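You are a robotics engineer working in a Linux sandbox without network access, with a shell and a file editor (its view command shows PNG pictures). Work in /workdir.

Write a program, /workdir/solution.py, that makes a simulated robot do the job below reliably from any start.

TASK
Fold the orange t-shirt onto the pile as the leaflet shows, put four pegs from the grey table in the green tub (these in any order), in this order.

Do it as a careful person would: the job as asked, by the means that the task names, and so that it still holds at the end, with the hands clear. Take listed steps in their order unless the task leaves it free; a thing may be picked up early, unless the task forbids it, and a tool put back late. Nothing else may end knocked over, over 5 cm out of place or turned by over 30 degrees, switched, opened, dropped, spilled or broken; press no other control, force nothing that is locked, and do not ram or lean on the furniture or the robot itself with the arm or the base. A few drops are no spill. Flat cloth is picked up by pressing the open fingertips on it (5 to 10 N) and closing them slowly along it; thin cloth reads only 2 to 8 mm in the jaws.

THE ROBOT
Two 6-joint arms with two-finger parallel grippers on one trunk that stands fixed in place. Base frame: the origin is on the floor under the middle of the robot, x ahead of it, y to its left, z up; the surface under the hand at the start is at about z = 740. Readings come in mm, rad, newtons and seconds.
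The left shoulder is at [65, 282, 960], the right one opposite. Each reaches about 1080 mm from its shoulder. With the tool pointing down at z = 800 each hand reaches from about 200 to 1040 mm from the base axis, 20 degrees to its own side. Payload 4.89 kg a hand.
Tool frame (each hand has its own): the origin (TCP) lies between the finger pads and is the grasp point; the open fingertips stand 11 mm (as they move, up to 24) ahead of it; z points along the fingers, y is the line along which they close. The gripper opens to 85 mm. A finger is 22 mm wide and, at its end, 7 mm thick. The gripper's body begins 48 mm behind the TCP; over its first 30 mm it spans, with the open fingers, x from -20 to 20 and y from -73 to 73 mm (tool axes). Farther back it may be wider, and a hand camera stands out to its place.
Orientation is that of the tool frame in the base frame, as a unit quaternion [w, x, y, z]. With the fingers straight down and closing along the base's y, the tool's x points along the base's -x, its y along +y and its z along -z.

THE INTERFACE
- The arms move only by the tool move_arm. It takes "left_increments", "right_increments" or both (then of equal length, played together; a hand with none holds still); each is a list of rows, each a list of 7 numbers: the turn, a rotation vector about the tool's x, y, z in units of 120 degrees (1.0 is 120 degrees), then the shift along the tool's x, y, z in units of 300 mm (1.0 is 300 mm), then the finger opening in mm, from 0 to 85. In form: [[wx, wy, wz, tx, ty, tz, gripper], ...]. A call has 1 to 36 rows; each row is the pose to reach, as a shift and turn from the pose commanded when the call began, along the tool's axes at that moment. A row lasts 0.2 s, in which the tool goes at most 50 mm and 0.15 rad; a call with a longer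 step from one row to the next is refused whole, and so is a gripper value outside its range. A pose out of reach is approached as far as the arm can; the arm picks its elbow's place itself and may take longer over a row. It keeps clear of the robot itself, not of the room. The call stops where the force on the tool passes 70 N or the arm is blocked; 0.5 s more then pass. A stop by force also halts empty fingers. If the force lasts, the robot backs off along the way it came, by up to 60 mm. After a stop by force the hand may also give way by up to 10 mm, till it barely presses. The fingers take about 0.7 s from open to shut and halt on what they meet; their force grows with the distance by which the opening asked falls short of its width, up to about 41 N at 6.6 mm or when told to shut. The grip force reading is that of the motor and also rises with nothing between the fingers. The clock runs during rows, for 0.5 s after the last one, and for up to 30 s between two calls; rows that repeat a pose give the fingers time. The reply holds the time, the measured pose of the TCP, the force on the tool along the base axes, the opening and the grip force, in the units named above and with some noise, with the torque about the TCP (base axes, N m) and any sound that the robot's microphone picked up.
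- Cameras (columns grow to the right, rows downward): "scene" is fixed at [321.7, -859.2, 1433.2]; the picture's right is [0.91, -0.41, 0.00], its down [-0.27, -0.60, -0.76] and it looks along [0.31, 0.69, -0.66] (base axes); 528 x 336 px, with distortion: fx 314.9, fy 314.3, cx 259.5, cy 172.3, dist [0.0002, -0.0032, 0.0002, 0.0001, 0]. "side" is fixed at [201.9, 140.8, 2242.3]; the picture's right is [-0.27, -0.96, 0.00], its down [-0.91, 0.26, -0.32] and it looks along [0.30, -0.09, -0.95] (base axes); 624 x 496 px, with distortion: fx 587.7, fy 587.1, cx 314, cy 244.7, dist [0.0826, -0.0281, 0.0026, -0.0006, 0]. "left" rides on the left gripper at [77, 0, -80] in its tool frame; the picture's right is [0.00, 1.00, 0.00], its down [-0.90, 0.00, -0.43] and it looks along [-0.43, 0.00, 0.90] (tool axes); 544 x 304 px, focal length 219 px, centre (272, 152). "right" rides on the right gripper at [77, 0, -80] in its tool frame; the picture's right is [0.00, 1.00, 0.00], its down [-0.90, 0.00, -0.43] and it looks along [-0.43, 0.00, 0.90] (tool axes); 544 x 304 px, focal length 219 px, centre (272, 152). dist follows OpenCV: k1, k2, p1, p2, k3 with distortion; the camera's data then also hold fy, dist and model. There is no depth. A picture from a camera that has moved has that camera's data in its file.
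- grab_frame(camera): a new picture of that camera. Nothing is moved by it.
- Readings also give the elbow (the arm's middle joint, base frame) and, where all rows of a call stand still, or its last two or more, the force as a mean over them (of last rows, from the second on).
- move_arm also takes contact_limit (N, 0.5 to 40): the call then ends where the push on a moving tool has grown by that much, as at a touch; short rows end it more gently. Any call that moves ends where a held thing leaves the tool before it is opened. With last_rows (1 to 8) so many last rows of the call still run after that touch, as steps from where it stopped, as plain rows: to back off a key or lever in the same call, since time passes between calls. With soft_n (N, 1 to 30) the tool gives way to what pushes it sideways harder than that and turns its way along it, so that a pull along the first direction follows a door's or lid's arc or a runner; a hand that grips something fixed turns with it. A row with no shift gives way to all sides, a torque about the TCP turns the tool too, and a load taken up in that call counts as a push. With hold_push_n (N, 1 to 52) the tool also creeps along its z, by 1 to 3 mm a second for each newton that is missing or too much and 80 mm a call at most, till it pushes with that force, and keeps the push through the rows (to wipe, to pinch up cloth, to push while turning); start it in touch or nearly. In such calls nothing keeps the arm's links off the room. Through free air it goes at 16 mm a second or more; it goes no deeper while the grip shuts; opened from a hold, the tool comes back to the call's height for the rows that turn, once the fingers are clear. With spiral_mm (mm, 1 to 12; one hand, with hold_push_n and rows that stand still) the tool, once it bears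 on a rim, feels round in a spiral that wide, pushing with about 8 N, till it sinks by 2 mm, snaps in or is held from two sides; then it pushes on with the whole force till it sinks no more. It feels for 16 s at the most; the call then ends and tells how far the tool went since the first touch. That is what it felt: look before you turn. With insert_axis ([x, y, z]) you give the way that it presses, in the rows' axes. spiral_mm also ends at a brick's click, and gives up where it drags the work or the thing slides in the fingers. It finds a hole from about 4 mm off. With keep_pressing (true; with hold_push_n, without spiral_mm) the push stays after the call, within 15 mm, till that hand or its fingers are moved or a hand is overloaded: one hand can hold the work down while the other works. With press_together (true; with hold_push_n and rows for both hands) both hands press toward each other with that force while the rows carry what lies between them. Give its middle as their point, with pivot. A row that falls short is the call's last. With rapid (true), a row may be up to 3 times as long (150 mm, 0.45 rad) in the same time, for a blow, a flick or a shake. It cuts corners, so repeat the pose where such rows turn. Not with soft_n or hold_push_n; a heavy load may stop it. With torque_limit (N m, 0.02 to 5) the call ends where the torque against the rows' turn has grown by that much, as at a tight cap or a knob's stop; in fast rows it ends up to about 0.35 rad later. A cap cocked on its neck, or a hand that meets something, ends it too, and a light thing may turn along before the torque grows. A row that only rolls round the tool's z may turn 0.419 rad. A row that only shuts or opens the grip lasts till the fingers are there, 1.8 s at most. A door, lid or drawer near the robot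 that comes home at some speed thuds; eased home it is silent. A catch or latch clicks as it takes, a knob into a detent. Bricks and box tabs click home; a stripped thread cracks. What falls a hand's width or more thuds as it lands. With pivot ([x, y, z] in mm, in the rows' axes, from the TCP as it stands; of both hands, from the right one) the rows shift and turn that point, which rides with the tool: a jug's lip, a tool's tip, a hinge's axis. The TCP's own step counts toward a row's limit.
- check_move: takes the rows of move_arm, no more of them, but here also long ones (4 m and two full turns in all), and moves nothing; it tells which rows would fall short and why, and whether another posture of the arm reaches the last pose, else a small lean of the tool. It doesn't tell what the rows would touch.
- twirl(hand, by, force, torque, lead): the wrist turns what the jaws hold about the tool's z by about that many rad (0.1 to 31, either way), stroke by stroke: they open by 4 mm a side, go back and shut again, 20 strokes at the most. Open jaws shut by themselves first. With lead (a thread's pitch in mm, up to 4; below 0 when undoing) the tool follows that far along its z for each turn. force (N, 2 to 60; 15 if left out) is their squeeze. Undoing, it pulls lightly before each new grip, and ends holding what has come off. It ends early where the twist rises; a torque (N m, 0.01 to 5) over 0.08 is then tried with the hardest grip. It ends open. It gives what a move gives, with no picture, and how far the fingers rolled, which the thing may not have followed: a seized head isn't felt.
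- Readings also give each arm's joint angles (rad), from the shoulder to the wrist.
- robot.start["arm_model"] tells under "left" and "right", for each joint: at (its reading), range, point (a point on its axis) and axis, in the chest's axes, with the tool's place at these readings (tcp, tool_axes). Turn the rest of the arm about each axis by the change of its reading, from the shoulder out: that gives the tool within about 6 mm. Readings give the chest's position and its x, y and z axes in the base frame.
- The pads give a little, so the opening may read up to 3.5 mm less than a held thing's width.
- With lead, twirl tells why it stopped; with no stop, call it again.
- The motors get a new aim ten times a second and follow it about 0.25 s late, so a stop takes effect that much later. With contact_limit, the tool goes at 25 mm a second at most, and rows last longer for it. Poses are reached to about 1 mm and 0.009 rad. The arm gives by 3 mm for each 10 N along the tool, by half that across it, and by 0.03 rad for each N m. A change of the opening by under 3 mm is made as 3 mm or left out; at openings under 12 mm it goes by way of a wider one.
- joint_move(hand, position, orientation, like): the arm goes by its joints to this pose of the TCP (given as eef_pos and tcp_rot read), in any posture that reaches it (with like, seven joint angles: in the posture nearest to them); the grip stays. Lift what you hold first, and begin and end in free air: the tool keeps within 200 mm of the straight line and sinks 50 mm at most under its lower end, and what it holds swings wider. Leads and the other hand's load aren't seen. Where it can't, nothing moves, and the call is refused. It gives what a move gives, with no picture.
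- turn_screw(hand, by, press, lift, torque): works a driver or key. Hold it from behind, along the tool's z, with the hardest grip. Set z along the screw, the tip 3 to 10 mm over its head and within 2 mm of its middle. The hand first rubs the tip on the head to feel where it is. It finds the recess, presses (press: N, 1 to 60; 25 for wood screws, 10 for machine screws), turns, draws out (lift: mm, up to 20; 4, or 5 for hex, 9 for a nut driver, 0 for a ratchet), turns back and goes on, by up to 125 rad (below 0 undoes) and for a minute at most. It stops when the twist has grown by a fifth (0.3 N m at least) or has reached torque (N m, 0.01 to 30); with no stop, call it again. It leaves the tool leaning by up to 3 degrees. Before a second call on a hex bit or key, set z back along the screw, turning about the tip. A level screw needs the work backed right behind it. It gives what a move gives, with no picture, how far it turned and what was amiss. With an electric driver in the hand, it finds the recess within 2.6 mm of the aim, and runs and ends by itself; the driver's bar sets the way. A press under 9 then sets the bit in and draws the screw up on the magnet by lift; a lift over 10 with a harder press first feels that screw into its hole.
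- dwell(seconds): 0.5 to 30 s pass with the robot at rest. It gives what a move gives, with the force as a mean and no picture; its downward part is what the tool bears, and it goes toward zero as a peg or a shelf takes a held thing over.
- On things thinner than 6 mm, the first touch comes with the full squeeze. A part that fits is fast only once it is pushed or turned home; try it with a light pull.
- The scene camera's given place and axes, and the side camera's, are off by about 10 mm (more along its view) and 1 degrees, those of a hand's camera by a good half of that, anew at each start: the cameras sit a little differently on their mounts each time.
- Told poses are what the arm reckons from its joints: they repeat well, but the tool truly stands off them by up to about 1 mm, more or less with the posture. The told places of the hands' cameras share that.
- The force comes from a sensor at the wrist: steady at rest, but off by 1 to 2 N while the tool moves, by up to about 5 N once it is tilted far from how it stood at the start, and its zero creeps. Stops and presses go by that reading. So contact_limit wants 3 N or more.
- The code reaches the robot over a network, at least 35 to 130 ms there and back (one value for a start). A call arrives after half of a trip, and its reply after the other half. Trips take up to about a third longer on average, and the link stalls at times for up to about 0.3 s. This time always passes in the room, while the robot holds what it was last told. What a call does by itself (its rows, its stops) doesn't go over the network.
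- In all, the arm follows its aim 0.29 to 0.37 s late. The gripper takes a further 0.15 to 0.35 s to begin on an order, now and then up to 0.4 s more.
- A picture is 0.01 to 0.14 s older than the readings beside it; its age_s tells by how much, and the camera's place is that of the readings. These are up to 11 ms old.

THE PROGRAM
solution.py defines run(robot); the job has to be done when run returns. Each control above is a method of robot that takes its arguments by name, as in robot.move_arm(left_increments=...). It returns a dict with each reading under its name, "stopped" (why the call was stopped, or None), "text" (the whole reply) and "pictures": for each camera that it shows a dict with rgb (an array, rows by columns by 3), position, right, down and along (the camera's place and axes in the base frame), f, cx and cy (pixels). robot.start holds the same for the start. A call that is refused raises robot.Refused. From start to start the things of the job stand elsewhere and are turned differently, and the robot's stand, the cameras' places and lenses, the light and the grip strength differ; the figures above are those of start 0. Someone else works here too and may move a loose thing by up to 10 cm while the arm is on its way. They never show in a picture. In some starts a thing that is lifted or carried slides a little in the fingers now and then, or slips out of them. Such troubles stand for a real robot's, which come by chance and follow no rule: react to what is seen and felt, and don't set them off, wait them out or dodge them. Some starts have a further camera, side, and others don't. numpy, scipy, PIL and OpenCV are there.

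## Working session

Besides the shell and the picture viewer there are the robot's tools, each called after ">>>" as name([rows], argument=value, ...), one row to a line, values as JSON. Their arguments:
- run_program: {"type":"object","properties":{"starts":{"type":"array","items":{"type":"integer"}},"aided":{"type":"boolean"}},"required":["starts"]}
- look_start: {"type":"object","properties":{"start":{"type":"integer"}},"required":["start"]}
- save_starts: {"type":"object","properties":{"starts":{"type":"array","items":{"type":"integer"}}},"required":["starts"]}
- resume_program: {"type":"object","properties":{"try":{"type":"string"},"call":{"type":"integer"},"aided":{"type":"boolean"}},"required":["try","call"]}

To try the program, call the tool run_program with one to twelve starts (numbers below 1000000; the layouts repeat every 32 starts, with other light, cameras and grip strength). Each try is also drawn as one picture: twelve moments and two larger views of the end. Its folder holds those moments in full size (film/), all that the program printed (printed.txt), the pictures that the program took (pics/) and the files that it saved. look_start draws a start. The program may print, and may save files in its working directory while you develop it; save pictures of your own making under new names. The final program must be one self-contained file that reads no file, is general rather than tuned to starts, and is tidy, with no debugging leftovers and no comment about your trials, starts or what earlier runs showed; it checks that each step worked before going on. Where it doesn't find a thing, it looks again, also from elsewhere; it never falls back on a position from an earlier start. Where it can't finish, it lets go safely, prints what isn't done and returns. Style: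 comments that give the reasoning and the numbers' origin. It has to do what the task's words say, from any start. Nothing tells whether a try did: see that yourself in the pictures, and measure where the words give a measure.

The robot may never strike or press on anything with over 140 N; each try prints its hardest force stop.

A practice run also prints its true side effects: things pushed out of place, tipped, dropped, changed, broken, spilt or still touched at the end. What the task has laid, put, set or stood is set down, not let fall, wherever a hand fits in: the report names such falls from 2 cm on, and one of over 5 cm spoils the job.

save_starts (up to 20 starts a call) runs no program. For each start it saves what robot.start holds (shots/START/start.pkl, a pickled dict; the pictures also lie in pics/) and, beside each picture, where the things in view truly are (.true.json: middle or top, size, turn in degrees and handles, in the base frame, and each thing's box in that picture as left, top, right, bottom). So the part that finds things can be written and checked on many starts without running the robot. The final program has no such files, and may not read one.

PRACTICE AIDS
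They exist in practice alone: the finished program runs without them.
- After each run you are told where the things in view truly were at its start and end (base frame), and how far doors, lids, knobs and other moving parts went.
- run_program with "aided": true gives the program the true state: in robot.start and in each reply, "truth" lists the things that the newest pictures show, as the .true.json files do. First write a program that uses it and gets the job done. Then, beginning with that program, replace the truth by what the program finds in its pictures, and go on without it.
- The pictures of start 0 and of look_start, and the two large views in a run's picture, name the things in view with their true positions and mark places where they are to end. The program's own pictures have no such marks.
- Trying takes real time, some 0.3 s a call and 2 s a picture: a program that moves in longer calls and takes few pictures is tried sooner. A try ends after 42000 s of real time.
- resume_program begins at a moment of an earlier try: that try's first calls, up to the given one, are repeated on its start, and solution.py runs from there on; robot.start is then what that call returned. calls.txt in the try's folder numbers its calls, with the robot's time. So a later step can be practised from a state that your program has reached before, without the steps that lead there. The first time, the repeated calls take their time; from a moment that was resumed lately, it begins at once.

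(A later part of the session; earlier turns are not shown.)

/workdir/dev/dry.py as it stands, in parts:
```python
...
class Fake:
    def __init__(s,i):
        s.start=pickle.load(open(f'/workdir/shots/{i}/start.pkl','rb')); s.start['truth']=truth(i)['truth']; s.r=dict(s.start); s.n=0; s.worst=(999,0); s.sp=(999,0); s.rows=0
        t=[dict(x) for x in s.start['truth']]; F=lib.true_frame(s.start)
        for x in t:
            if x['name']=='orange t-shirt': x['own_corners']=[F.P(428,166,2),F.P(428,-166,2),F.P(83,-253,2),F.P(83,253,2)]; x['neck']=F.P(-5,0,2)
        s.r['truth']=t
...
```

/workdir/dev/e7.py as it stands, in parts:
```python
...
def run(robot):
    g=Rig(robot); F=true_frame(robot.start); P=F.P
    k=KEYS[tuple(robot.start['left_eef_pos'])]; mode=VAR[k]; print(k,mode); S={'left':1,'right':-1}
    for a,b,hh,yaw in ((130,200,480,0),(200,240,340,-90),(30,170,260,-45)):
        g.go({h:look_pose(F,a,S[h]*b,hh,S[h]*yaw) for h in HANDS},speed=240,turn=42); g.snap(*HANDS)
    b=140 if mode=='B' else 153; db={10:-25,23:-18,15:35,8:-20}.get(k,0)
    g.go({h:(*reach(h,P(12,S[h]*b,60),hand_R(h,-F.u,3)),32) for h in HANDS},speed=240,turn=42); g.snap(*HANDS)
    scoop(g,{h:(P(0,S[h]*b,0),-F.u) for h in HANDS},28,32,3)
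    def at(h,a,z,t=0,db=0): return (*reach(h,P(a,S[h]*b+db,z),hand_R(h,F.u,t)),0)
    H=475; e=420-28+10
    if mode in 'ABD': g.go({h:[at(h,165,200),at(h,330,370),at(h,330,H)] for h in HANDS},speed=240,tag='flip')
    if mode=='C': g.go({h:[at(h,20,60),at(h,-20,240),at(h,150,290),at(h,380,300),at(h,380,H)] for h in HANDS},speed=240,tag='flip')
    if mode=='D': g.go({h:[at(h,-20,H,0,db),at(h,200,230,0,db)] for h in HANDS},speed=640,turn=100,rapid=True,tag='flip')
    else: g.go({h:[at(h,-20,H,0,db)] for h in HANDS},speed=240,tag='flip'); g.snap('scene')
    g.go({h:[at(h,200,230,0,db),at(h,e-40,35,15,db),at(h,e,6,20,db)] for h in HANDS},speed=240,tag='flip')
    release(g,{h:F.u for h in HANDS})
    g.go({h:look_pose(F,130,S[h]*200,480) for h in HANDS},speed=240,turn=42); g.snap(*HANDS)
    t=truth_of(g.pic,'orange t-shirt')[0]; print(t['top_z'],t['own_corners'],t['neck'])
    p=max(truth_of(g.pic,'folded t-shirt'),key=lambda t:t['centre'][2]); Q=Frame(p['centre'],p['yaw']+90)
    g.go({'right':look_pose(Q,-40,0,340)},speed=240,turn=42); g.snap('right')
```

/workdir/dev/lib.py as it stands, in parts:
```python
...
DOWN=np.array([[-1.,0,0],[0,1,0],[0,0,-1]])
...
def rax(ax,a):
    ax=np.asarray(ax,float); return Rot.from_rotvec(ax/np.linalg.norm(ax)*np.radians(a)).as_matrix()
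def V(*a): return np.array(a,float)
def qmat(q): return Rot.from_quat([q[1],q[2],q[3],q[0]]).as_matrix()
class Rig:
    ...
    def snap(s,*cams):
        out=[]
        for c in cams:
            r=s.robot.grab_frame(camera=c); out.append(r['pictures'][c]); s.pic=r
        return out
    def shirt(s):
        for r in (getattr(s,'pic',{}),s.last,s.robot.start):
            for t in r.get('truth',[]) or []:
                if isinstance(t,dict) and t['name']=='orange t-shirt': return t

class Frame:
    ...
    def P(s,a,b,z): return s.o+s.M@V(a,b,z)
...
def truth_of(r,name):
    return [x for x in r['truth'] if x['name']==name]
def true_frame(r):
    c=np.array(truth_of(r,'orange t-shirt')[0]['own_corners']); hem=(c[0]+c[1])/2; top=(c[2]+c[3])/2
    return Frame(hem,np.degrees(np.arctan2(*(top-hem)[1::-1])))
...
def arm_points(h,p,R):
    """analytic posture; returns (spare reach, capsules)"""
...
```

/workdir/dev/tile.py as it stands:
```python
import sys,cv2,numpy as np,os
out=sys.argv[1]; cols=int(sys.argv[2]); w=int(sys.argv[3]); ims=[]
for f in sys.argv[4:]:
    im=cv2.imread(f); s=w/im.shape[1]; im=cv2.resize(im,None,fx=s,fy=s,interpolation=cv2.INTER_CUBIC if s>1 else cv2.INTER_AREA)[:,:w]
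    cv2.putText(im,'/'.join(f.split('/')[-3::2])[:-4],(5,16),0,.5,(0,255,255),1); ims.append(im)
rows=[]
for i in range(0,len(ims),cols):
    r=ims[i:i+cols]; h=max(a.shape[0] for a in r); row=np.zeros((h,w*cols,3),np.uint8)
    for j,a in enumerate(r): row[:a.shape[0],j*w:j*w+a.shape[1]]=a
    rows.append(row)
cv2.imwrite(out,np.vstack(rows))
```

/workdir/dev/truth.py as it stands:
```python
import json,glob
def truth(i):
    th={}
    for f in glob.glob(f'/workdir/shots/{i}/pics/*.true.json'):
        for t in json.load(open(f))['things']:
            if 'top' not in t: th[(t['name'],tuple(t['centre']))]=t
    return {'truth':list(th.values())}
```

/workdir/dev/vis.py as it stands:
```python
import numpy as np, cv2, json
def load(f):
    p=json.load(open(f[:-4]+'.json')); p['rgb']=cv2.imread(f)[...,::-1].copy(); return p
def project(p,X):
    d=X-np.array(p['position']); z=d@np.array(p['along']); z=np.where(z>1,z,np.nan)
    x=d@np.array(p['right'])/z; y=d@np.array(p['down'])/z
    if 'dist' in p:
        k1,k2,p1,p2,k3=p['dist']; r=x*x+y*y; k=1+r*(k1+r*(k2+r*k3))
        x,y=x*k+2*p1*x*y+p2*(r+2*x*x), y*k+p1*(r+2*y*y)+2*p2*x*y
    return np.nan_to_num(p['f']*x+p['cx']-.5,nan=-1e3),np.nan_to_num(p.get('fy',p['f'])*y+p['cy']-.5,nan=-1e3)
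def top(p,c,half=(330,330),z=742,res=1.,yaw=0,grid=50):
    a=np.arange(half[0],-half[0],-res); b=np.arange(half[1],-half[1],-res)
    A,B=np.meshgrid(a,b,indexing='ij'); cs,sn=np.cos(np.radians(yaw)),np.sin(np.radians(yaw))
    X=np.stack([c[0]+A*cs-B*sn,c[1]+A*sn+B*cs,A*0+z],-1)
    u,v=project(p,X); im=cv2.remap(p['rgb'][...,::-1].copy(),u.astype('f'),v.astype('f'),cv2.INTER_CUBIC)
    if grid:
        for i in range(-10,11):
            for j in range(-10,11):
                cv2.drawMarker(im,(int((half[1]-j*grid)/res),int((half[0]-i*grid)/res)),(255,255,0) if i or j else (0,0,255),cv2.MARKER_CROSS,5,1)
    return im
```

```bash
mkdir -p /workdir/src; cd /workdir; cat > src/a_base.py <<'E'
"""Fold the orange t-shirt onto the pile as the leaflet shows, then put the pegs in the tub.

Lengths are in mm and angles in degrees. Every place is measured in pictures just before it is
used; the constants are sizes of the robot and of the things, not places.
"""
import itertools

import cv2
import numpy as np
from scipy.optimize import least_squares
from scipy.spatial.transform import Rotation

HANDS = ("left", "right")
SIDE = {"left": 1, "right": -1}
TABLE = 740.0
UP = np.array([0.0, 0.0, 1.0])


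class Trouble(Exception):
    """A step did not work out."""


# ------------------------------------------------------------------------------------ geometry

def vec(*values):
    return np.array(values, float)


def unit(v):
    return v / np.linalg.norm(v)


def turn(axis, degrees):
    return Rotation.from_rotvec(unit(axis) * np.radians(degrees)).as_matrix()


def heading(v):
    return np.degrees(np.arctan2(v[1], v[0]))


class Frame:
    """A place on the table with a direction: a runs along u, b to the left, z up from the top."""

    def __init__(self, origin, yaw):
        self.origin, self.yaw = vec(origin[0], origin[1], TABLE), yaw
        self.axes = turn(UP, yaw)
        self.u, self.v = self.axes[:, 0], self.axes[:, 1]

    def at(self, a, b, z=0.0):
        return self.origin + np.stack(np.broadcast_arrays(a, b, z), -1) @ self.axes.T

    def local(self, points):
        return (points - self.origin) @ self.axes

    def moved(self, a=0.0, b=0.0, yaw=0.0):
        return Frame(self.at(a, b), (self.yaw + yaw + 180) % 360 - 180)


def mirrored(half):
    """The whole outline, counter-clockwise, from its left half listed with falling a."""
    return np.array(half + [(a, -b) for a, b in half[::-1] if b], float)


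def rim_points(outline, step):
    """Points about `step` apart along an outline, and the outward normals there."""
    points, normals = [], []
    for p, q in zip(outline, np.roll(outline, -1, axis=0)):
        count = int(round(np.linalg.norm(q - p) / step))
        for k in range(count):
            points.append(p + (q - p) * (k + 0.5) / count)
            normals.append(unit(q - p)[::-1] * (1, -1))
    return np.array(points), np.array(normals)


# The spread shirt as measured in pictures from above, a from the hem: back of the neck, collar
# tip, neck base, shoulder seam, sleeve tip, lower end of the cuff, armpit, hem corner.
SHIRT = mirrored([(433, 0), (436, 30), (448, 53), (436, 66), (410, 135), (345, 253), (252, 202),
                  (266, 166), (0, 166)])
PILE = mirrored([(99, 0), (102, 30), (114, 53), (102, 66), (90, 94), (-114, 94)])
E
cat > src/b_see.py <<'E'


# -------------------------------------------------------------------------------------- seeing

class View:
    """One picture with its camera. `mount` (turn vector, shift) corrects the told camera place."""

    def __init__(self, picture, on_hand, mount=None):
        self.picture, self.on_hand = picture, on_hand
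        self.remount(np.zeros(6) if mount is None else mount)
        rgb = cv2.GaussianBlur(np.asarray(picture["rgb"], np.float32), (0, 0), 0.6) + 6
        # The grey table fills much of every picture and tells the camera's colour cast.
        tint = rgb / rgb.mean(2, keepdims=True)
        grey = (np.abs(tint - 1).max(2) < 0.13) & (rgb.mean(2) > 70)
        if grey.mean() > 0.03:
            rgb /= np.median(tint[grey], 0)
        r, g, b = np.moveaxis(rgb / (rgb.mean(2, keepdims=True) + 10), 2, 0)
        # Each score is about 1 on its thing and about 0 on the table.
        self.score = {"orange": (r - g) / 0.47,
                      "blue": np.minimum(b - g, g - r) / 0.24,
                      "green": np.minimum(g - r, g - b) / 0.42,
                      "wood": np.minimum((r - b) / 0.40, (g - b) / 0.22)}

    def remount(self, mount):
        told = np.array([self.picture[k] for k in ("right", "down", "along")], float).T
        self.axes = told @ Rotation.from_rotvec(mount[:3]).as_matrix()
        self.place = np.array(self.picture["position"], float) + told @ mount[3:]
        self.tool_axes = told @ CAMERA_AXES.T
        self.tcp = np.array(self.picture["position"], float) - self.tool_axes @ CAMERA

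    def pixels(self, points):
        p = self.picture
        x, y, z = np.moveaxis((points - self.place) @ self.axes, -1, 0)
        x, y = np.where(z > 1, (x, y) / np.maximum(z, 1), 9.0).clip(-2, 2)
        if p.get("dist") is not None:
            k1, k2, p1, p2, k3 = p["dist"]
            r = x * x + y * y
            k = 1 + r * (k1 + r * (k2 + r * k3))
            x, y = (x * k + 2 * p1 * x * y + p2 * (r + 2 * x * x),
                    y * k + 2 * p2 * x * y + p1 * (r + 2 * y * y))
        return p["f"] * x + p["cx"] - 0.5, (p.get("fy") or p["f"]) * y + p["cy"] - 0.5

    def sample(self, colour, points, opening=85):
        """The colour's score at points (rows, columns, 3); NaN where the camera can't see."""
        u, v = self.pixels(points)
        value = cv2.remap(self.score[colour], u.astype("f"), v.astype("f"), cv2.INTER_LINEAR,
                          borderMode=cv2.BORDER_CONSTANT, borderValue=np.nan)
        if self.on_hand:
            # Where the line of sight passes the level of the fingertips, the fingers (22 mm wide)
            # and their links hide what lies outside the opening; 7 mm are allowed for the mount.
            eye = (self.place - self.tcp) @ self.tool_axes
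            ray = (points - self.place) @ self.tool_axes
            hit = eye + ray * ((fingertip(opening) - eye[2]) / np.maximum(ray[..., 2:], 1))
            value[(hit[..., 0] < 11 + 7) & (np.abs(hit[..., 1]) > opening / 2 - 7)] = np.nan
        return value


def seen(views, colour, points):
    """The least score among the views: what stands high is cut down to its footprint."""
    return np.fmin.reduce([view.sample(colour, points) for view in views])


def edges(views, colour, points, normals, span):
    """How far along each normal (within `span`) the colour ends; NaN where that isn't seen."""
    steps = np.arange(-span, span + 1.0)
    value = seen(views, colour, points[:, None] + normals[:, None] * steps[:, None])
    found = np.full(len(points), np.nan)
    for i, row in enumerate(value):
        ends = np.flatnonzero((row[:-1] >= 0.5) & (row[1:] < 0.5))
        if len(ends):
            k = ends[-1]
            found[i] = steps[k] + (row[k] - 0.5) / (row[k] - row[k + 1])
    return found


def patches(views, colour, z, step=3.0, level=0.5):
    """The patches of a colour at height z over all that the arms reach, largest first, each as
    the list of its grid points."""
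    grid = np.stack(np.meshgrid(np.arange(150, 1250, step), np.arange(-1000, 1000, step),
                                TABLE + z, indexing="ij"), -1)[:, :, 0]
    mask = (seen(views, colour, grid) > level).astype(np.uint8)
    found = []
    for contour in cv2.findContours(mask, cv2.RETR_EXTERNAL, cv2.CHAIN_APPROX_SIMPLE)[0]:
        if cv2.contourArea(contour) * step ** 2 > 300:
            found.append(grid[cv2.drawContours(mask * 0, [contour], -1, 1, -1) > 0])
    return sorted(found, key=len, reverse=True)


def cover(outline, frame, points):
    """The share of the points that lie within the outline placed at `frame`."""
    shape = outline.astype("f")
    return np.mean([cv2.pointPolygonTest(shape, (float(a), float(b)), False) >= 0
                    for a, b, _ in frame.local(points)])


def place_outline(outline, patch):
    """Rough frame of a known outline: on the patch's middle, turned to cover most of it."""
    moments = cv2.moments(outline.astype("f"))
    middle = moments["m10"] / moments["m00"]
    frames = [Frame(patch.mean(0), yaw).moved(-middle) for yaw in range(-180, 180, 6)]
    some = patch[::len(patch) // 700 + 1]
    return max(frames, key=lambda frame: cover(outline, frame, some))


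def outline_offsets(views, colour, outline, frame, z, span):
    """Rim points of the outline at `frame`, their normals, and how far off the seen edge is."""
    rim, normal = rim_points(outline, 12)
    points, normals = frame.at(*rim.T, z), normal @ frame.axes[:, :2].T
    return points, normals, edges(views, colour, points, normals, span)


def fit_outline(views, colour, outline, frame, z):
    """Moves `frame` onto the seen edges. Also gives the share of the rim that fits to 8 mm."""
    for span in (40, 20, 12):
        points, normals, off = outline_offsets(views, colour, outline, frame, z, span)
        ok = np.isfinite(off)
        if ok.sum() < 15:
            return frame, 0.0
        lever = np.cross(points - frame.origin, normals)[:, 2] * np.pi / 180
        effect = np.c_[normals @ frame.u, normals @ frame.v, lever][ok]
        fit = least_squares(lambda x: effect @ x - off[ok], np.zeros(3), loss="soft_l1", f_scale=2)
        frame = frame.moved(*fit.x)
    return frame, np.sum(np.abs(fit.fun) < 8) / len(off)


def calibrate(shots, frame):
    """Finds how each hand's camera sits on its mount, from (hand, view) pairs of the spread shirt.

    The told places are off by some 5 mm and half a degree, too much for pinching an edge. The
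    outline must come to lie at one place in all views, whose heights and turns differ.
    """
    x = np.zeros(15)
    mounts = {"left": x[3:9], "right": x[9:]}
    for span in (30, 12, 8):
        rays = []
        for hand, view in shots:
            points, normals, off = outline_offsets([view], "orange", SHIRT, frame, 1.5, span)
            ok = np.isfinite(off)
            sight = (points[ok] + normals[ok] * off[ok, None] - view.place) @ view.axes
            rays.append((hand, view, sight, frame.local(points[ok]), normals[ok] @ frame.axes))

        def misses(x):
            moved, out = frame.moved(*x[:3]), [x[3:] / np.tile(np.repeat([0.01, 5], 3), 2)]
            for hand, view, sight, rim, normal in rays:
                view.remount(x[3:9] if hand == "left" else x[9:])
                ray = sight @ view.axes.T
                hit = view.place + ray * (TABLE + 1.5 - view.place[2]) / ray[:, 2:]
                out.append(np.sum((moved.local(hit) - rim) * normal, 1) / 1.5)
            return np.concatenate(out)

        x = least_squares(misses, x, loss="soft_l1", x_scale="jac").x
        misses(x)
        frame, x[:3] = frame.moved(*x[:3]), 0
    return frame, {"left": x[3:9], "right": x[9:]}
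E
cat > /tmp/hand.py <<'E'
CAMERA = vec(77, 0, -80)
CAMERA_AXES = np.array([[0, 1, 0], [-0.902, 0, -0.432], [-0.432, 0, 0.902]]).T
def fingertip(w): return 11+57.15*(np.sqrt(1-((w/2-5.5)/57.15)**2)-.762)
E
cat src/a_base.py /tmp/hand.py src/b_see.py > /tmp/m.py
cat > /tmp/t.py <<'E'
import sys,glob,time,pickle; sys.path[:0]=['dev','/tmp']
from m import *
from vis import load
from truth import truth
import lib
s=pickle.load(open('shots/0/start.pkl','rb')); p=s['pictures']['left']; print(lib.qmat(s['left_tcp_rot']).T@np.array([p[k] for k in ('right','down','along')]).T, lib.qmat(s['left_tcp_rot']).T@(np.array(p['position'])-s['left_eef_pos']), p.keys())
print({(round(pickle.load(open(f'shots/{i}/start.pkl','rb'))['pictures']['left']['f'])) for i in range(32)},{tuple(np.round((lambda s:lib.qmat(s['left_tcp_rot']).T@(np.array(s['pictures']['left']['position'])-s['left_eef_pos']))(pickle.load(open(f'shots/{i}/start.pkl','rb'))))) for i in range(32)})
R=[];M={}
for i in (1,10,25,3,23,19,6,13,21,8,11,15):
    F=lib.true_frame(truth(i)); shots=[(h,View(load(f),True)) for h in HANDS for f in sorted(glob.glob(f'runs/009_start{i}/pics/*_{h}.png'))[1:4]]
    t=time.time(); top=[shots[0][1],shots[3][1]]; f0=place_outline(SHIRT,patches(top,'orange',2)[0]); f0,q=fit_outline(top,'orange',SHIRT,f0,1.5)
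    f,m=calibrate(shots,f0); M[i]=m
    print(i,np.round(F.M.T@(f0.origin-F.o),1)[:2],round(q,2),'->',np.round(F.M.T@(f.origin-F.o),1)[:2],round(f.yaw-F.yaw,2),*[np.round(np.r_[np.degrees(x[:3]),x[3:]],1) for x in m.values()],round(time.time()-t,1))
    R+=[outline_offsets([v],'orange',SHIRT,f,1.5,10)[2] for h,v in shots]
R=np.array(R); rim=rim_points(SHIRT,12)[0]
print(' '.join(f'({a:.0f},{b:.0f}){np.nanmedian(r):.1f}' for (a,b),r in zip(rim,R.T) if b>0)); print(np.nanmedian(np.nanstd(R,0)))
pickle.dump(M,open('/tmp/mounts.pkl','wb'))
E
python3 /tmp/t.py
```

```text
[[ 5.000e-04 -9.025e-01 -4.308e-01]
 [ 1.000e+00  1.000e-04  8.000e-04]
 [-7.000e-04 -4.308e-01  9.025e-01]] [ 76.1   0.6 -80.1] dict_keys(['position', 'right', 'down', 'along', 'f', 'cx', 'cy', 'age_s', 'rgb'])
{219} {(np.float64(78.0), np.float64(0.0), np.float64(-80.0)), (np.float64(76.0), np.float64(-1.0), np.float64(-80.0)), (np.float64(76.0), np.float64(0.0), np.float64(-80.0)), (np.float64(77.0), np.float64(2.0), np.float64(-80.0)), (np.float64(77.0), np.float64(1.0), np.float64(-80.0)), (np.float64(77.0), np.float64(-1.0), np.float64(-80.0)), (np.float64(78.0), np.float64(1.0), np.float64(-80.0)), (np.float64(75.0), np.float64(-0.0), np.float64(-80.0)), (np.float64(79.0), np.float64(-0.0), np.float64(-80.0)), (np.float64(78.0), np.float64(-1.0), np.float64(-80.0)), (np.float64(76.0), np.float64(1.0), np.float64(-80.0))}
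1 [-2.1 -0.6] 0.92 -> [-0.7  0.8] 0.03 [ 0.1 -0.4 -0.2  8.3  2.3  3.5] [ 0.1  0.8 -0.6 -7.7  0.6 11.2] 0.4
10 [-1.5  0.7] 0.89 -> [-0.4  0.2] 0.16 [ 0.1 -0.8  0.4  6.5  6.4  5.1] [ 0.3  0.4 -0.6 -5.9  1.2 11.9] 0.5
25 [-6.2 -3.7] 0.94 -> [-0.4 -0.3] -0.25 [-0.2 -0.3  0.5  7.9  2.3  8. ] [-0.7  0.3  0.3 -0.1  2.5  1.7] 0.4
3 [-6.1 -4.6] 0.87 -> [-1.5 -1.8] 0.33 [ 0.1  0.2 -0.1  1.2  6.7  0.1] [0.2 0.4 0.3 1.8 2.7 9.9] 0.4
23 [2.8 0.8] 0.87 -> [-0.5 -0.6] 0.25 [-0.3 -0.4 -0.4  0.7 -4.  -3.6] [-0.4  0.5 -1.1  0.9 -5.   2.9] 0.4
19 [ 2.2 -2.5] 0.86 -> [-0.6 -0.4] 0.12 [-0.  -0.5 -0.1  4.5 -1.9 11.4] [ 0.3 -0.2 -0.4  7.5 -1.6  9.1] 0.4
6 [ 1.2 -1.3] 0.89 -> [-0.6  0.6] 0.01 [ 0.1 -0.6  0.3  2.1  3.4  7. ] [ 0.2  0.6 -0.  -0.2 -0.8  4.9] 0.4
13 [ 1.9 -0.4] 0.93 -> [-0.7 -1. ] 0.34 [ 0.4  0.2 -0.1  3.2  2.2  9. ] [-0.3  0.6 -1.2 -5.1 -1.5  1.9] 0.4
21 [-1.   3.5] 0.73 -> [0.2 1.8] -0.26 [ 0.1 -0.2  0.8  4.   3.5 -7.3] [-0.4  0.9  0.3  1.6  5.7 -1.3] 0.4
8 [0.3 7.6] 0.85 -> [-0.5  0.4] 0.07 [-0.4 -0.5 -0.1 -7.9  3.5  8.3] [-0.1 -0.2 -0.6 -0.  -1.4  2.5] 0.4
11 [1.9 4.2] 0.89 -> [-0.2  2.1] -0.49 [ 0.3 -0.5 -0.2  6.5 -3.6  7.6] [ 0.2 -0.  -0.7 -0.   7.7 11.6] 0.4
15 [ 0.2 -0.1] 0.87 -> [-0.9 -3.9] 0.42 [-0.1 -0.2 -0.3 -1.   0.9  6.1] [-0.5  0.5 -0.5 -7.8 -9.1 11.4] 0.4
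(434,5)-0.1 (434,15)-0.4 (436,25)-0.1 (439,36)-0.6 (445,47)-0.3 (442,60)0.3 (434,72)0.4 (430,83)0.2 (425,95)0.1 (421,106)-0.2 (416,118)-0.4 (412,129)-1.4 (407,140)-0.8 (401,151)0.8 (395,162)1.4 (389,173)1.7 (383,183)2.0 (378,194)1.8 (372,205)1.7 (366,215)1.4 (360,226)1.2 (354,237)0.8 (348,248)0.1 (340,250)7.6 (330,244)8.4 (319,239)7.8 (309,233)7.3 (298,228)6.7 (288,222)6.3 (278,216)5.7 (268,210)5.1 (257,205)4.1 (254,196)4.2 (259,184)4.1 (264,172)4.3 (260,166)1.3 (248,166)0.0 (236,166)0.0 (224,166)-0.1 (212,166)-0.0 (200,166)-0.1 (187,166)0.0 (175,166)0.1 (163,166)-0.0 (151,166)-0.2 (139,166)-0.1 (127,166)-0.0 (115,166)-0.0 (103,166)-0.0 (91,166)-0.0 (79,166)-0.0 (66,166)0.0 (54,166)0.1 (42,166)-0.0 (30,166)0.1 (18,166)0.0 (6,166)0.0 (0,160)-0.5 (0,148)-0.2 (0,136)-0.3 (0,124)-0.5 (0,113)-0.7 (0,101)-0.7 (0,89)-0.7 (0,77)-0.6 (0,65)-0.5 (0,53)-0.5 (0,42)-0.5 (0,30)-0.4 (0,18)-0.4 (0,6)-0.3
0.5295392005505275
```

```bash
cd /workdir; python3 - <<'E'
s=open('src/a_base.py').read()
a=s.index('SHIRT = mirrored'); b=s.index('PILE = ')
s=s[:a]+'''SHIRT = mirrored([(433, 0), (436, 30), (448, 53), (436, 66), (409, 135), (382, 190), (341, 260),
                  (246, 204), (262, 166), (0, 166)])
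'''+s[b:]
s=s.replace("# tip, neck base, shoulder seam, sleeve tip, lower end of the cuff, armpit, hem corner.","# tip, neck base, shoulder, upper sleeve, its tip, lower end of the cuff, armpit, hem corner.")
open('src/a_base.py','w').write(s)
E
cat src/a_base.py /tmp/hand.py src/b_see.py > /tmp/m.py; python3 /tmp/t.py | sed -n '5,16p;18p' | cut -c1-130
cat > /tmp/t2.py <<'E'
import sys,glob,time,pickle; sys.path[:0]=['dev','/tmp']
from m import *
from vis import load
from truth import truth
import lib
M=pickle.load(open('/tmp/mounts.pkl','rb')); R=[]; ims=[]
for i in (1,10,25,3,23,19,6,13,21,8,15):
    T=truth(i); p=max(lib.truth_of(T,'folded t-shirt'),key=lambda t:t['centre'][2]); Q=Frame(p['centre'],p['yaw']+90)
    v=View(load(sorted(glob.glob(f'runs/009_start{i}/pics/*_right.png'))[-1]),True,M[i]['right'])
    top=[View(load(sorted(glob.glob(f'runs/009_start{i}/pics/*_{h}.png'))[1]),True,M[i][h]) for h in HANDS]
    out=[]
    for vs in ([v],top):
        f=place_outline(PILE,patches(vs,'blue',34)[0]); f,q=fit_outline(vs,'blue',PILE,f,34); out+=[np.round(Q.local(f.origin)[:2],1),round(f.yaw-Q.yaw,1),round(q,2)]
    R.append(outline_offsets([v],'blue',PILE,Q,34,25)[2])
    t=lib.truth_of(T,'green tub')[0]; g=patches(top,'green',55); g=min(g[:3],key=lambda g:np.linalg.norm(g.mean(0)-t['centre'])); r=cv2.minAreaRect(g[:,:2].astype('f'))
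    print(i,*out,'tub',np.round(np.array(r[0])-t['centre'][:2]),np.round(r[1]),round((r[2]-t['yaw']+45)%90-45))
R=np.array(R); rim=rim_points(PILE,12)[0]
print(' '.join(f'({a:.0f},{b:.0f}){np.nanmedian(r):.1f}' for (a,b),r in zip(rim,R.T))); print(np.nanmedian(np.nanstd(R,0)))
E
python3 /tmp/t2.py; python3 dev/tile.py /tmp/b.png 2 800 $(ls runs/009_start13/pics/*_right.png | tail -1) $(ls runs/009_start23/pics/*_left.png | sed -n '2p;5p') $(ls runs/009_start21/pics/*_right.png | sed -n '2p')
```

```text
1 [-0.9 -2.6] 0.9 -> [-0.4  0.8] 0.07 [ 0.2 -0.2 -0.4  7.8  2.7  3. ] [ 0.2  0.6 -0.4 -7.2  0.8 10.8] 0.3
10 [-0.8 -1. ] 0.9 -> [-0.2  0.6] 0.13 [ 0.1 -0.7  0.3  6.5  6.   4.7] [ 0.5  0.2 -0.4 -4.5  2.4 11.4] 0.4
25 [-5.3 -3.2] 0.93 -> [-0.  -0.6] -0.17 [-0.1 -0.1  0.3  6.8  2.6  7.4] [-0.7  0.1  0.4  0.4  2.4  1.3] 0.4
3 [-5.5 -4.9] 0.94 -> [-1.1 -1.6] 0.27 [ 0.1  0.3 -0.2  0.9  6.5 -0.4] [0.3 0.2 0.4 2.7 3.  9.4] 0.4
23 [3.4 0.1] 0.9 -> [ 0.3 -0.7] 0.29 [-0.2 -0.1 -0.8 -0.6 -3.6 -3.8] [-0.3  0.3 -0.7  2.2 -4.4  2.7] 0.4
19 [ 3.8 -3.3] 0.94 -> [-0.5 -0. ] 0.04 [ 0.  -0.4 -0.1  4.4 -1.9 11. ] [ 0.4 -0.4 -0.3  8.6 -0.8  8.5] 0.4
6 [ 1.7 -1.9] 0.94 -> [-0.4  0.7] 0.04 [ 0.2 -0.4  0.2  1.6  3.5  6.5] [ 0.3  0.4  0.1  0.7 -0.1  4.5] 0.4
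13 [ 2.4 -0.1] 0.94 -> [-0.3 -0.6] 0.29 [ 0.4  0.4 -0.3  3.1  1.8  8.7] [-0.1  0.3 -0.9 -3.5 -0.5  1.4] 0.4
21 [0.3 1.2] 0.75 -> [0.4 1.3] -0.15 [ 0.3  0.   0.6  2.6  4.4 -8. ] [-0.4  0.8  0.3  1.6  5.3 -1.8] 0.4
8 [0.5 7.6] 0.92 -> [-0.3  0.5] 0.07 [-0.4 -0.4 -0.2 -8.6  3.5  7.9] [ 0.1 -0.4 -0.4  1.1 -0.8  2.1] 0.4
11 [2.6 5.1] 0.93 -> [-0.   1.4] -0.3 [ 0.5 -0.2 -0.4  4.7 -2.4  6.8] [ 0.2 -0.1 -0.6 -0.2  7.2 11.2] 0.4
15 [ 1. -1.] 0.91 -> [-0.1 -3.5] 0.42 [-0.1 -0.1 -0.6 -1.1  0.1  5.8] [-0.3  0.2 -0.1 -6.2 -8.3 11. ] 0.4
0.3920883110562998
1 [-9.3  3.2] -181.2 0.59 [1.9 4.8] 0.2 0.69 tub [-1. -3.] [174. 141.] 0
10 [-1.7  4.9] -1.9 0.54 [-1.7  6.1] 0.6 0.56 tub [1. 0.] [141. 170.] 0
25 [-11.    2.7] -181.1 0.57 [-8.4 -2.1] -175.5 0.56 tub [ 3. -8.] [173. 148.] -1
3 [-11.    2.2] 178.6 0.59 [-10.2  -3. ] 181.8 0.56 tub [-1. -3.] [172. 141.] -1
23 [-10.4   2.5] -180.8 0.57 [-8.3 -3.9] -176.4 0.57 tub [-1. -2.] [138. 168.] 0
19 [-2.5  3.8] -1.0 0.65 [-10.7  -0.5] -177.7 0.68 tub [ 1. -1.] [172. 142.] 0
6 [-2.2  6.1] -2.0 0.63 [-9.6 -1.1] -177.2 0.57 tub [ 0. -1.] [141. 170.] 0
13 [-9.9  3.2] -181.1 0.56 [-8.7 -3.9] -176.7 0.5 tub [ -1. -10.] [153. 168.] 0
21 [-9.6  3.7] -180.9 0.59 [-9.6 -1.1] -177.7 0.56 tub [ 3. -1.] [171. 141.] 0
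8 [-3.3  2.3] 0.3 0.59 [-3.   2.1] 2.4 0.69 tub [ 0. -2.] [171. 143.] -1
15 [-1.7  0.9] 0.1 0.71 [-8.1 -1.5] -177.9 0.63 tub [ -1. -12.] [182. 143.] 0
(100,5)-4.5 (100,15)-4.3 (102,25)-4.0 (105,36)-4.8 (111,47)-6.2 (108,60)-6.2 (100,71)-5.2 (96,80)-4.6 (92,89)-6.1 (84,94)-5.6 (72,94)-3.3 (60,94)-3.8 (48,94)-4.4 (36,94)-4.5 (24,94)-5.3 (12,94)-5.5 (0,94)-5.4 (-12,94)-6.2 (-24,94)-7.7 (-36,94)-8.5 (-48,94)-9.3 (-60,94)-10.4 (-72,94)-10.4 (-84,94)-10.6 (-96,94)-14.5 (-108,94)nan (-114,88)nan (-114,76)-12.7 (-114,65)-8.5 (-114,53)-7.2 (-114,41)-6.3 (-114,29)-5.7 (-114,18)-5.2 (-114,6)-5.1 (-114,-6)-5.4 (-114,-18)-5.9 (-114,-29)-6.7 (-114,-41)-7.1 (-114,-53)-8.2 (-114,-65)-9.3 (-114,-76)-11.5 (-114,-88)nan (-108,-94)nan (-96,-94)-11.8 (-84,-94)-9.8 (-72,-94)-8.9 (-60,-94)-8.3 (-48,-94)-8.8 (-36,-94)-8.3 (-24,-94)-7.1 (-12,-94)-7.4 (0,-94)-7.5 (12,-94)-6.9 (24,-94)-6.2 (36,-94)-6.7 (48,-94)-7.4 (60,-94)-7.8 (72,-94)-7.5 (84,-94)-7.8 (92,-89)-8.3 (96,-80)-6.6 (100,-71)-7.8 (108,-60)-10.1 (111,-47)-11.8 (105,-36)-2.4 (102,-25)-2.6 (100,-15)-3.9 (100,-5)-4.5
0.8758132997734804/tmp/t.py:16: RuntimeWarning: All-NaN slice encountered
  print(' '.join(f'({a:.0f},{b:.0f}){np.nanmedian(r):.1f}' for (a,b),r in zip(rim,R.T) if b>0)); print(np.nanmedian(np.nanstd(R,0)))
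numpy/lib/_nanfunctions_impl.py:2015: RuntimeWarning: Degrees of freedom <= 0 for slice.
  var = nanvar(a, axis=axis, dtype=dtype, out=out, ddof=ddof,
/tmp/t2.py:18: RuntimeWarning: All-NaN slice encountered
  print(' '.join(f'({a:.0f},{b:.0f}){np.nanmedian(r):.1f}' for (a,b),r in zip(rim,R.T))); print(np.nanmedian(np.nanstd(R,0)))
numpy/lib/_nanfunctions_impl.py:2015: RuntimeWarning: Degrees of freedom <= 0 for slice.
  var = nanvar(a, axis=axis, dtype=dtype, out=out, ddof=ddof,
```

View /tmp/b.png

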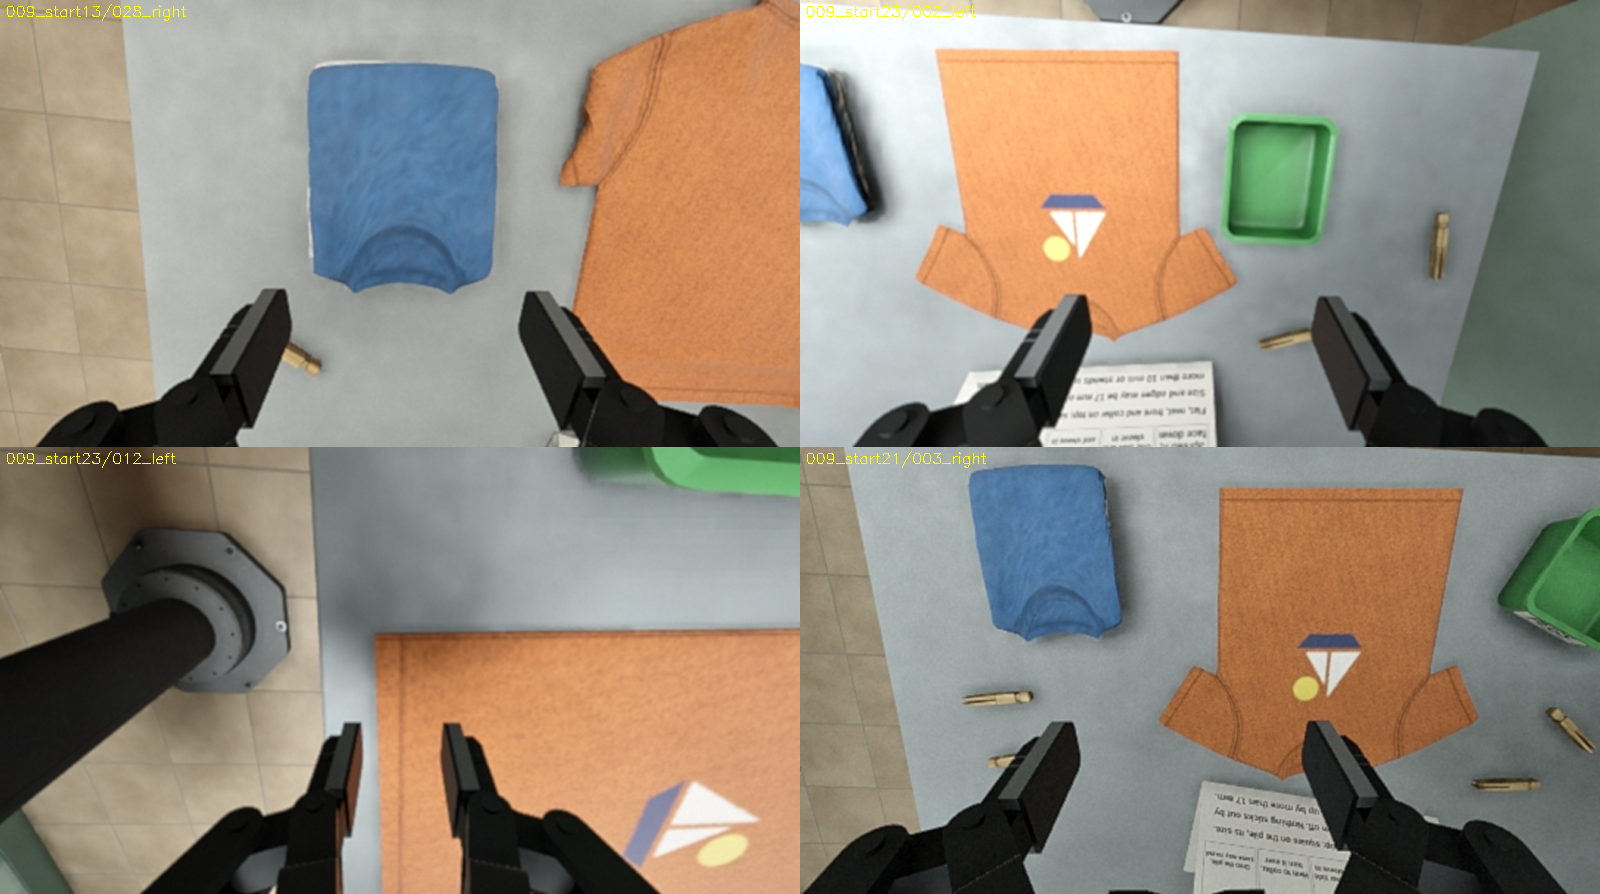

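```bash
cd /workdir; cat > /tmp/r.py <<'E'
import sys; sys.path.insert(0,'dev')
from lib import *
from truth import truth
from vis import *
def L(h,tip,R):
    return 817-arm_points(h,tip-24*R[:,2],R)[0]
for i in range(32):
    T=truth(i); F=true_frame(T); out=[]; seenp=[]
    for t in truth_of(T,'peg'):
        c=V(*t['centre'])
        if any(np.linalg.norm(c-s)<10 for s in seenp): continue
        seenp.append(c); h='left' if c[1]>0 else 'right'; d=V(60,420 if h=='left' else -420,0)-c; d[2]=0; d/=np.linalg.norm(d)
        k=next(k for k in range(0,80) if L(h,c-UP*5,rax(np.cross(UP,d),k)@DOWN)<805)
        ang=abs((t['yaw']-np.degrees(np.arctan2(d[1],d[0]))+90)%180-90); l=F.M.T@(c-F.o)
        if k>8 or (l[0]>450 and abs(l[1])<380): out.append(f'({c[0]:.0f},{c[1]:.0f})[{l[0]:.0f},{l[1]:.0f}] lean{k} ang{ang:.0f};')
    print(i,len(seenp),*out)
ims=[]
for i in (8,15,11,6,24,0,26,9):
    F=true_frame(truth(i)); im=top(load(f'shots/{i}/pics/000_side.png'),F.P(400,-30,0),(480,700),res=3,grid=0); cv2.putText(im,str(i),(5,20),0,.7,(0,255,255),2); ims.append(im)
cv2.imwrite('/tmp/a.png',np.vstack([np.hstack(ims[i:i+4]) for i in (0,4)]))
E
python3 /tmp/r.py
```

```text
0 4 (995,-328)[568,-305] lean6 ang24;
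1 4 (759,192)[486,309] lean0 ang8;
2 4
3 4
4 4 (1024,353)[604,364] lean12 ang64;
5 4 (905,282)[462,302] lean0 ang19;
6 4 (937,-401)[688,-376] lean0 ang10; (938,291)[720,316] lean0 ang2;
7 4 (886,223)[459,241] lean0 ang32;
8 4 (932,-349)[542,-360] lean0 ang19; (1030,251)[670,234] lean17 ang37; (806,350)[451,344] lean0 ang81;
9 4 (968,-340)[509,-375] lean0 ang45; (976,320)[551,284] lean2 ang68;
10 4 (964,-315)[509,-300] lean0 ang58; (1008,-525)[542,-512] lean9 ang13;
11 4 (885,85)[662,290] lean0 ang46;
12 4 (925,100)[539,64] lean2 ang79;
13 4
14 4 (1020,319)[632,277] lean12 ang13;
15 4 (1021,286)[568,290] lean13 ang30;
16 4 (901,486)[482,380] lean0 ang10;
17 4
18 4 (1110,-372)[649,-414] lean37 ang48;
19 4 (982,395)[625,351] lean2 ang43;
20 4 (947,353)[590,266] lean0 ang24; (819,423)[467,344] lean0 ang71;
21 4 (945,382)[455,329] lean0 ang85;
22 4
23 4
24 4 (1072,-309)[603,-431] lean26 ang31;
25 4 (780,-234)[492,-336] lean0 ang73;
26 4 (916,-358)[485,-331] lean0 ang71;
27 4 (889,422)[519,359] lean0 ang81; (919,226)[538,161] lean0 ang85;
28 4 (867,-196)[463,-278] lean0 ang75;
29 4 (1005,-284)[652,-276] lean10 ang38; (794,354)[474,372] lean0 ang80;
30 4
31 4
```

View /tmp/a.png

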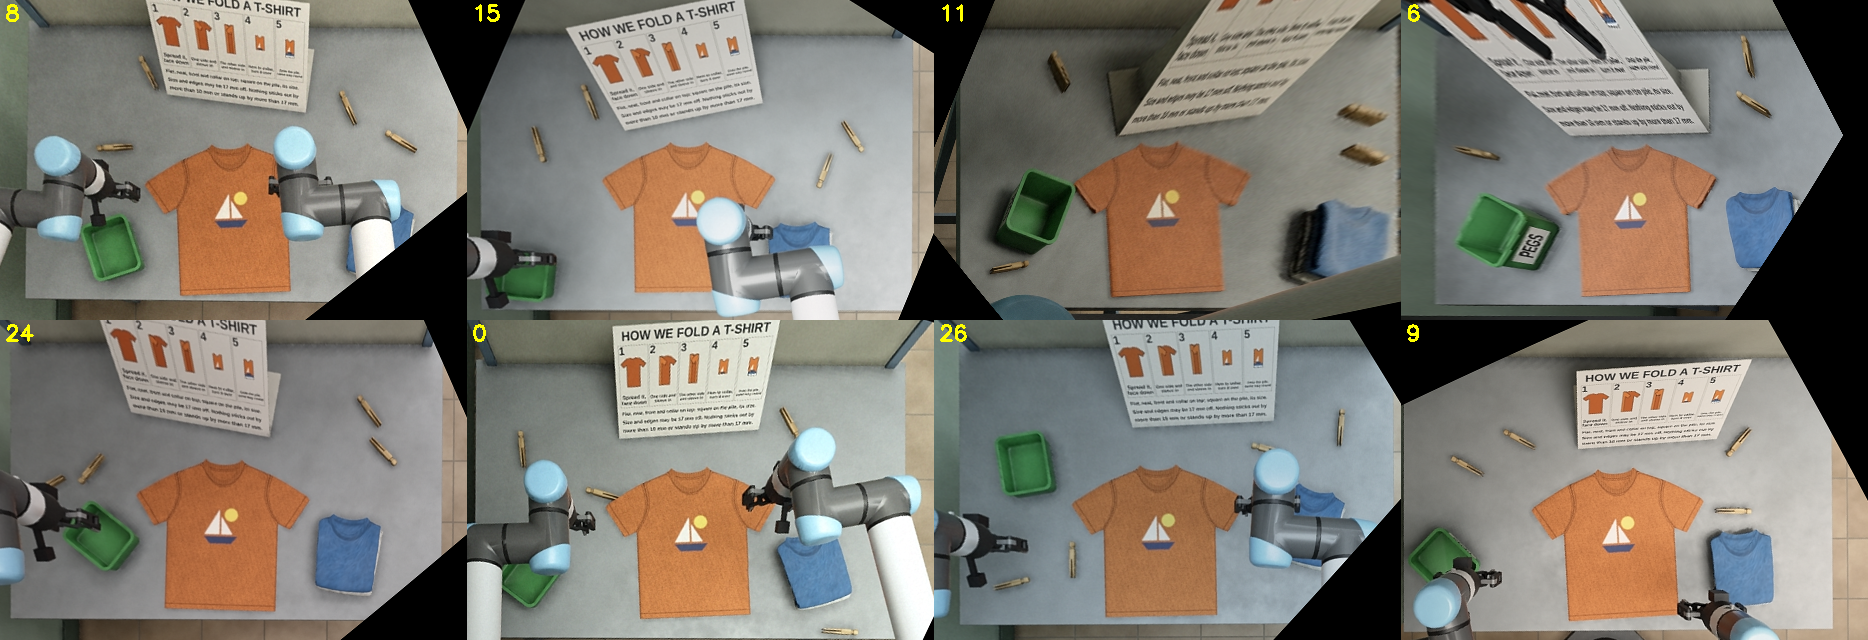

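```bash
cd /workdir; cat > /tmp/r.py <<'E'
import sys,pickle; sys.path[:0]=['dev','/tmp']
from m import *
from truth import truth
from vis import load
import lib
s=pickle.load(open('shots/0/start.pkl','rb')); print(s['arm_model']['right'])
print({tuple(np.round(pickle.load(open(f'shots/{i}/start.pkl','rb'))['arm_model']['left']['joints'][1]['point'])) for i in range(32)} if 'joints' in s['arm_model']['left'] else '')
ims=[]
for i in range(32):
    for t in lib.truth_of(truth(i),'leaflet'):
        print(i,t); G=Frame(t['centre'],t['yaw']+90)
        for c in ('left','right','side'):
            v=View(load(f'shots/{i}/pics/000_{c}.png'),c!='side'); z,b=np.meshgrid(np.arange(280,-20,-1.5),np.arange(260,-260,-1.5),indexing='ij')
            X=G.at((z-133)*.51,b,z); u,w=v.pixels(X); ims.append(cv2.remap(v.picture['rgb'][...,::-1].copy(),u.astype('f'),w.astype('f'),1))
cv2.imwrite('/tmp/a.png',np.vstack([np.hstack(ims[i:i+3]) for i in range(0,min(9,len(ims)),3)]))
E
python3 /tmp/r.py | cut -c1-900
```

```text
{'at': [0.18518, 0.27506, 0.0, 1.43379, 1.70938, 1.5708, 0.185], 'range': [[-2.96706, 2.96706], [-1.65806, 1.95477], [0.0, 0.0], [0.03491, 2.86234], [-1.15192, 4.76475], [-2.96706, 2.96706], [-3.05433, 3.05433]], 'point': [[60.0, -420.0, 0.0], [34.6, -284.4, 0.0], [34.6, -284.4, 0.0], [172.2, -391.9, 409.0], [553.8, -320.4, 355.0], [530.4, -195.5, 355.0], [628.8, -177.1, 255.0]], 'axis': [[0.0, 0.0, 1.0], [-0.1841, 0.9829, 0.0], [0.0, 0.0, 0.0], [-0.1841, 0.9829, 0.0], [0.1841, -0.9829, 0.0], [-0.9829, -0.1841, -0.0003], [0.0003, 0.0, -1.0]], 'slides': [False, False, False, False, False, False, False], 'tcp': [628.8, -177.1, 113.0], 'tool_axes': [[-1.0, -0.0001, -0.0003], [-0.0001, 1.0, 0.0], [0.0003, 0.0, -1.0]]}

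6 {'name': 'leaflet', 'centre': [809.0, -69.0, 873.0], 'size': [420.0, 193.0, 265.0], 'yaw': -89.0, 'tilt': 0, 'foot_top_z': [740.0, 1005.0], 'box': [0, 142, 196, 298]}
11 {'name': 'leaflet', 'centre': [831.0, -287.0, 873.0], 'size': [420.0, 193.0, 265.0], 'yaw': -81.0, 'tilt': 0, 'foot_top_z': [740.0, 1005.0], 'box': [0, 171, 249, 304]}
25 {'name': 'leaflet', 'centre': [888.0, 109.0, 873.0], 'size': [420.0, 193.0, 265.0], 'yaw': -77.0, 'tilt': 0, 'foot_top_z': [740.0, 1005.0], 'box': [19, 191, 260, 304]}
28 {'name': 'leaflet', 'centre': [997.0, 171.0, 873.0], 'size': [420.0, 193.0, 265.0], 'yaw': -86.0, 'tilt': 0, 'foot_top_z': [740.0, 1005.0], 'box': [70, 233, 244, 304]}
```

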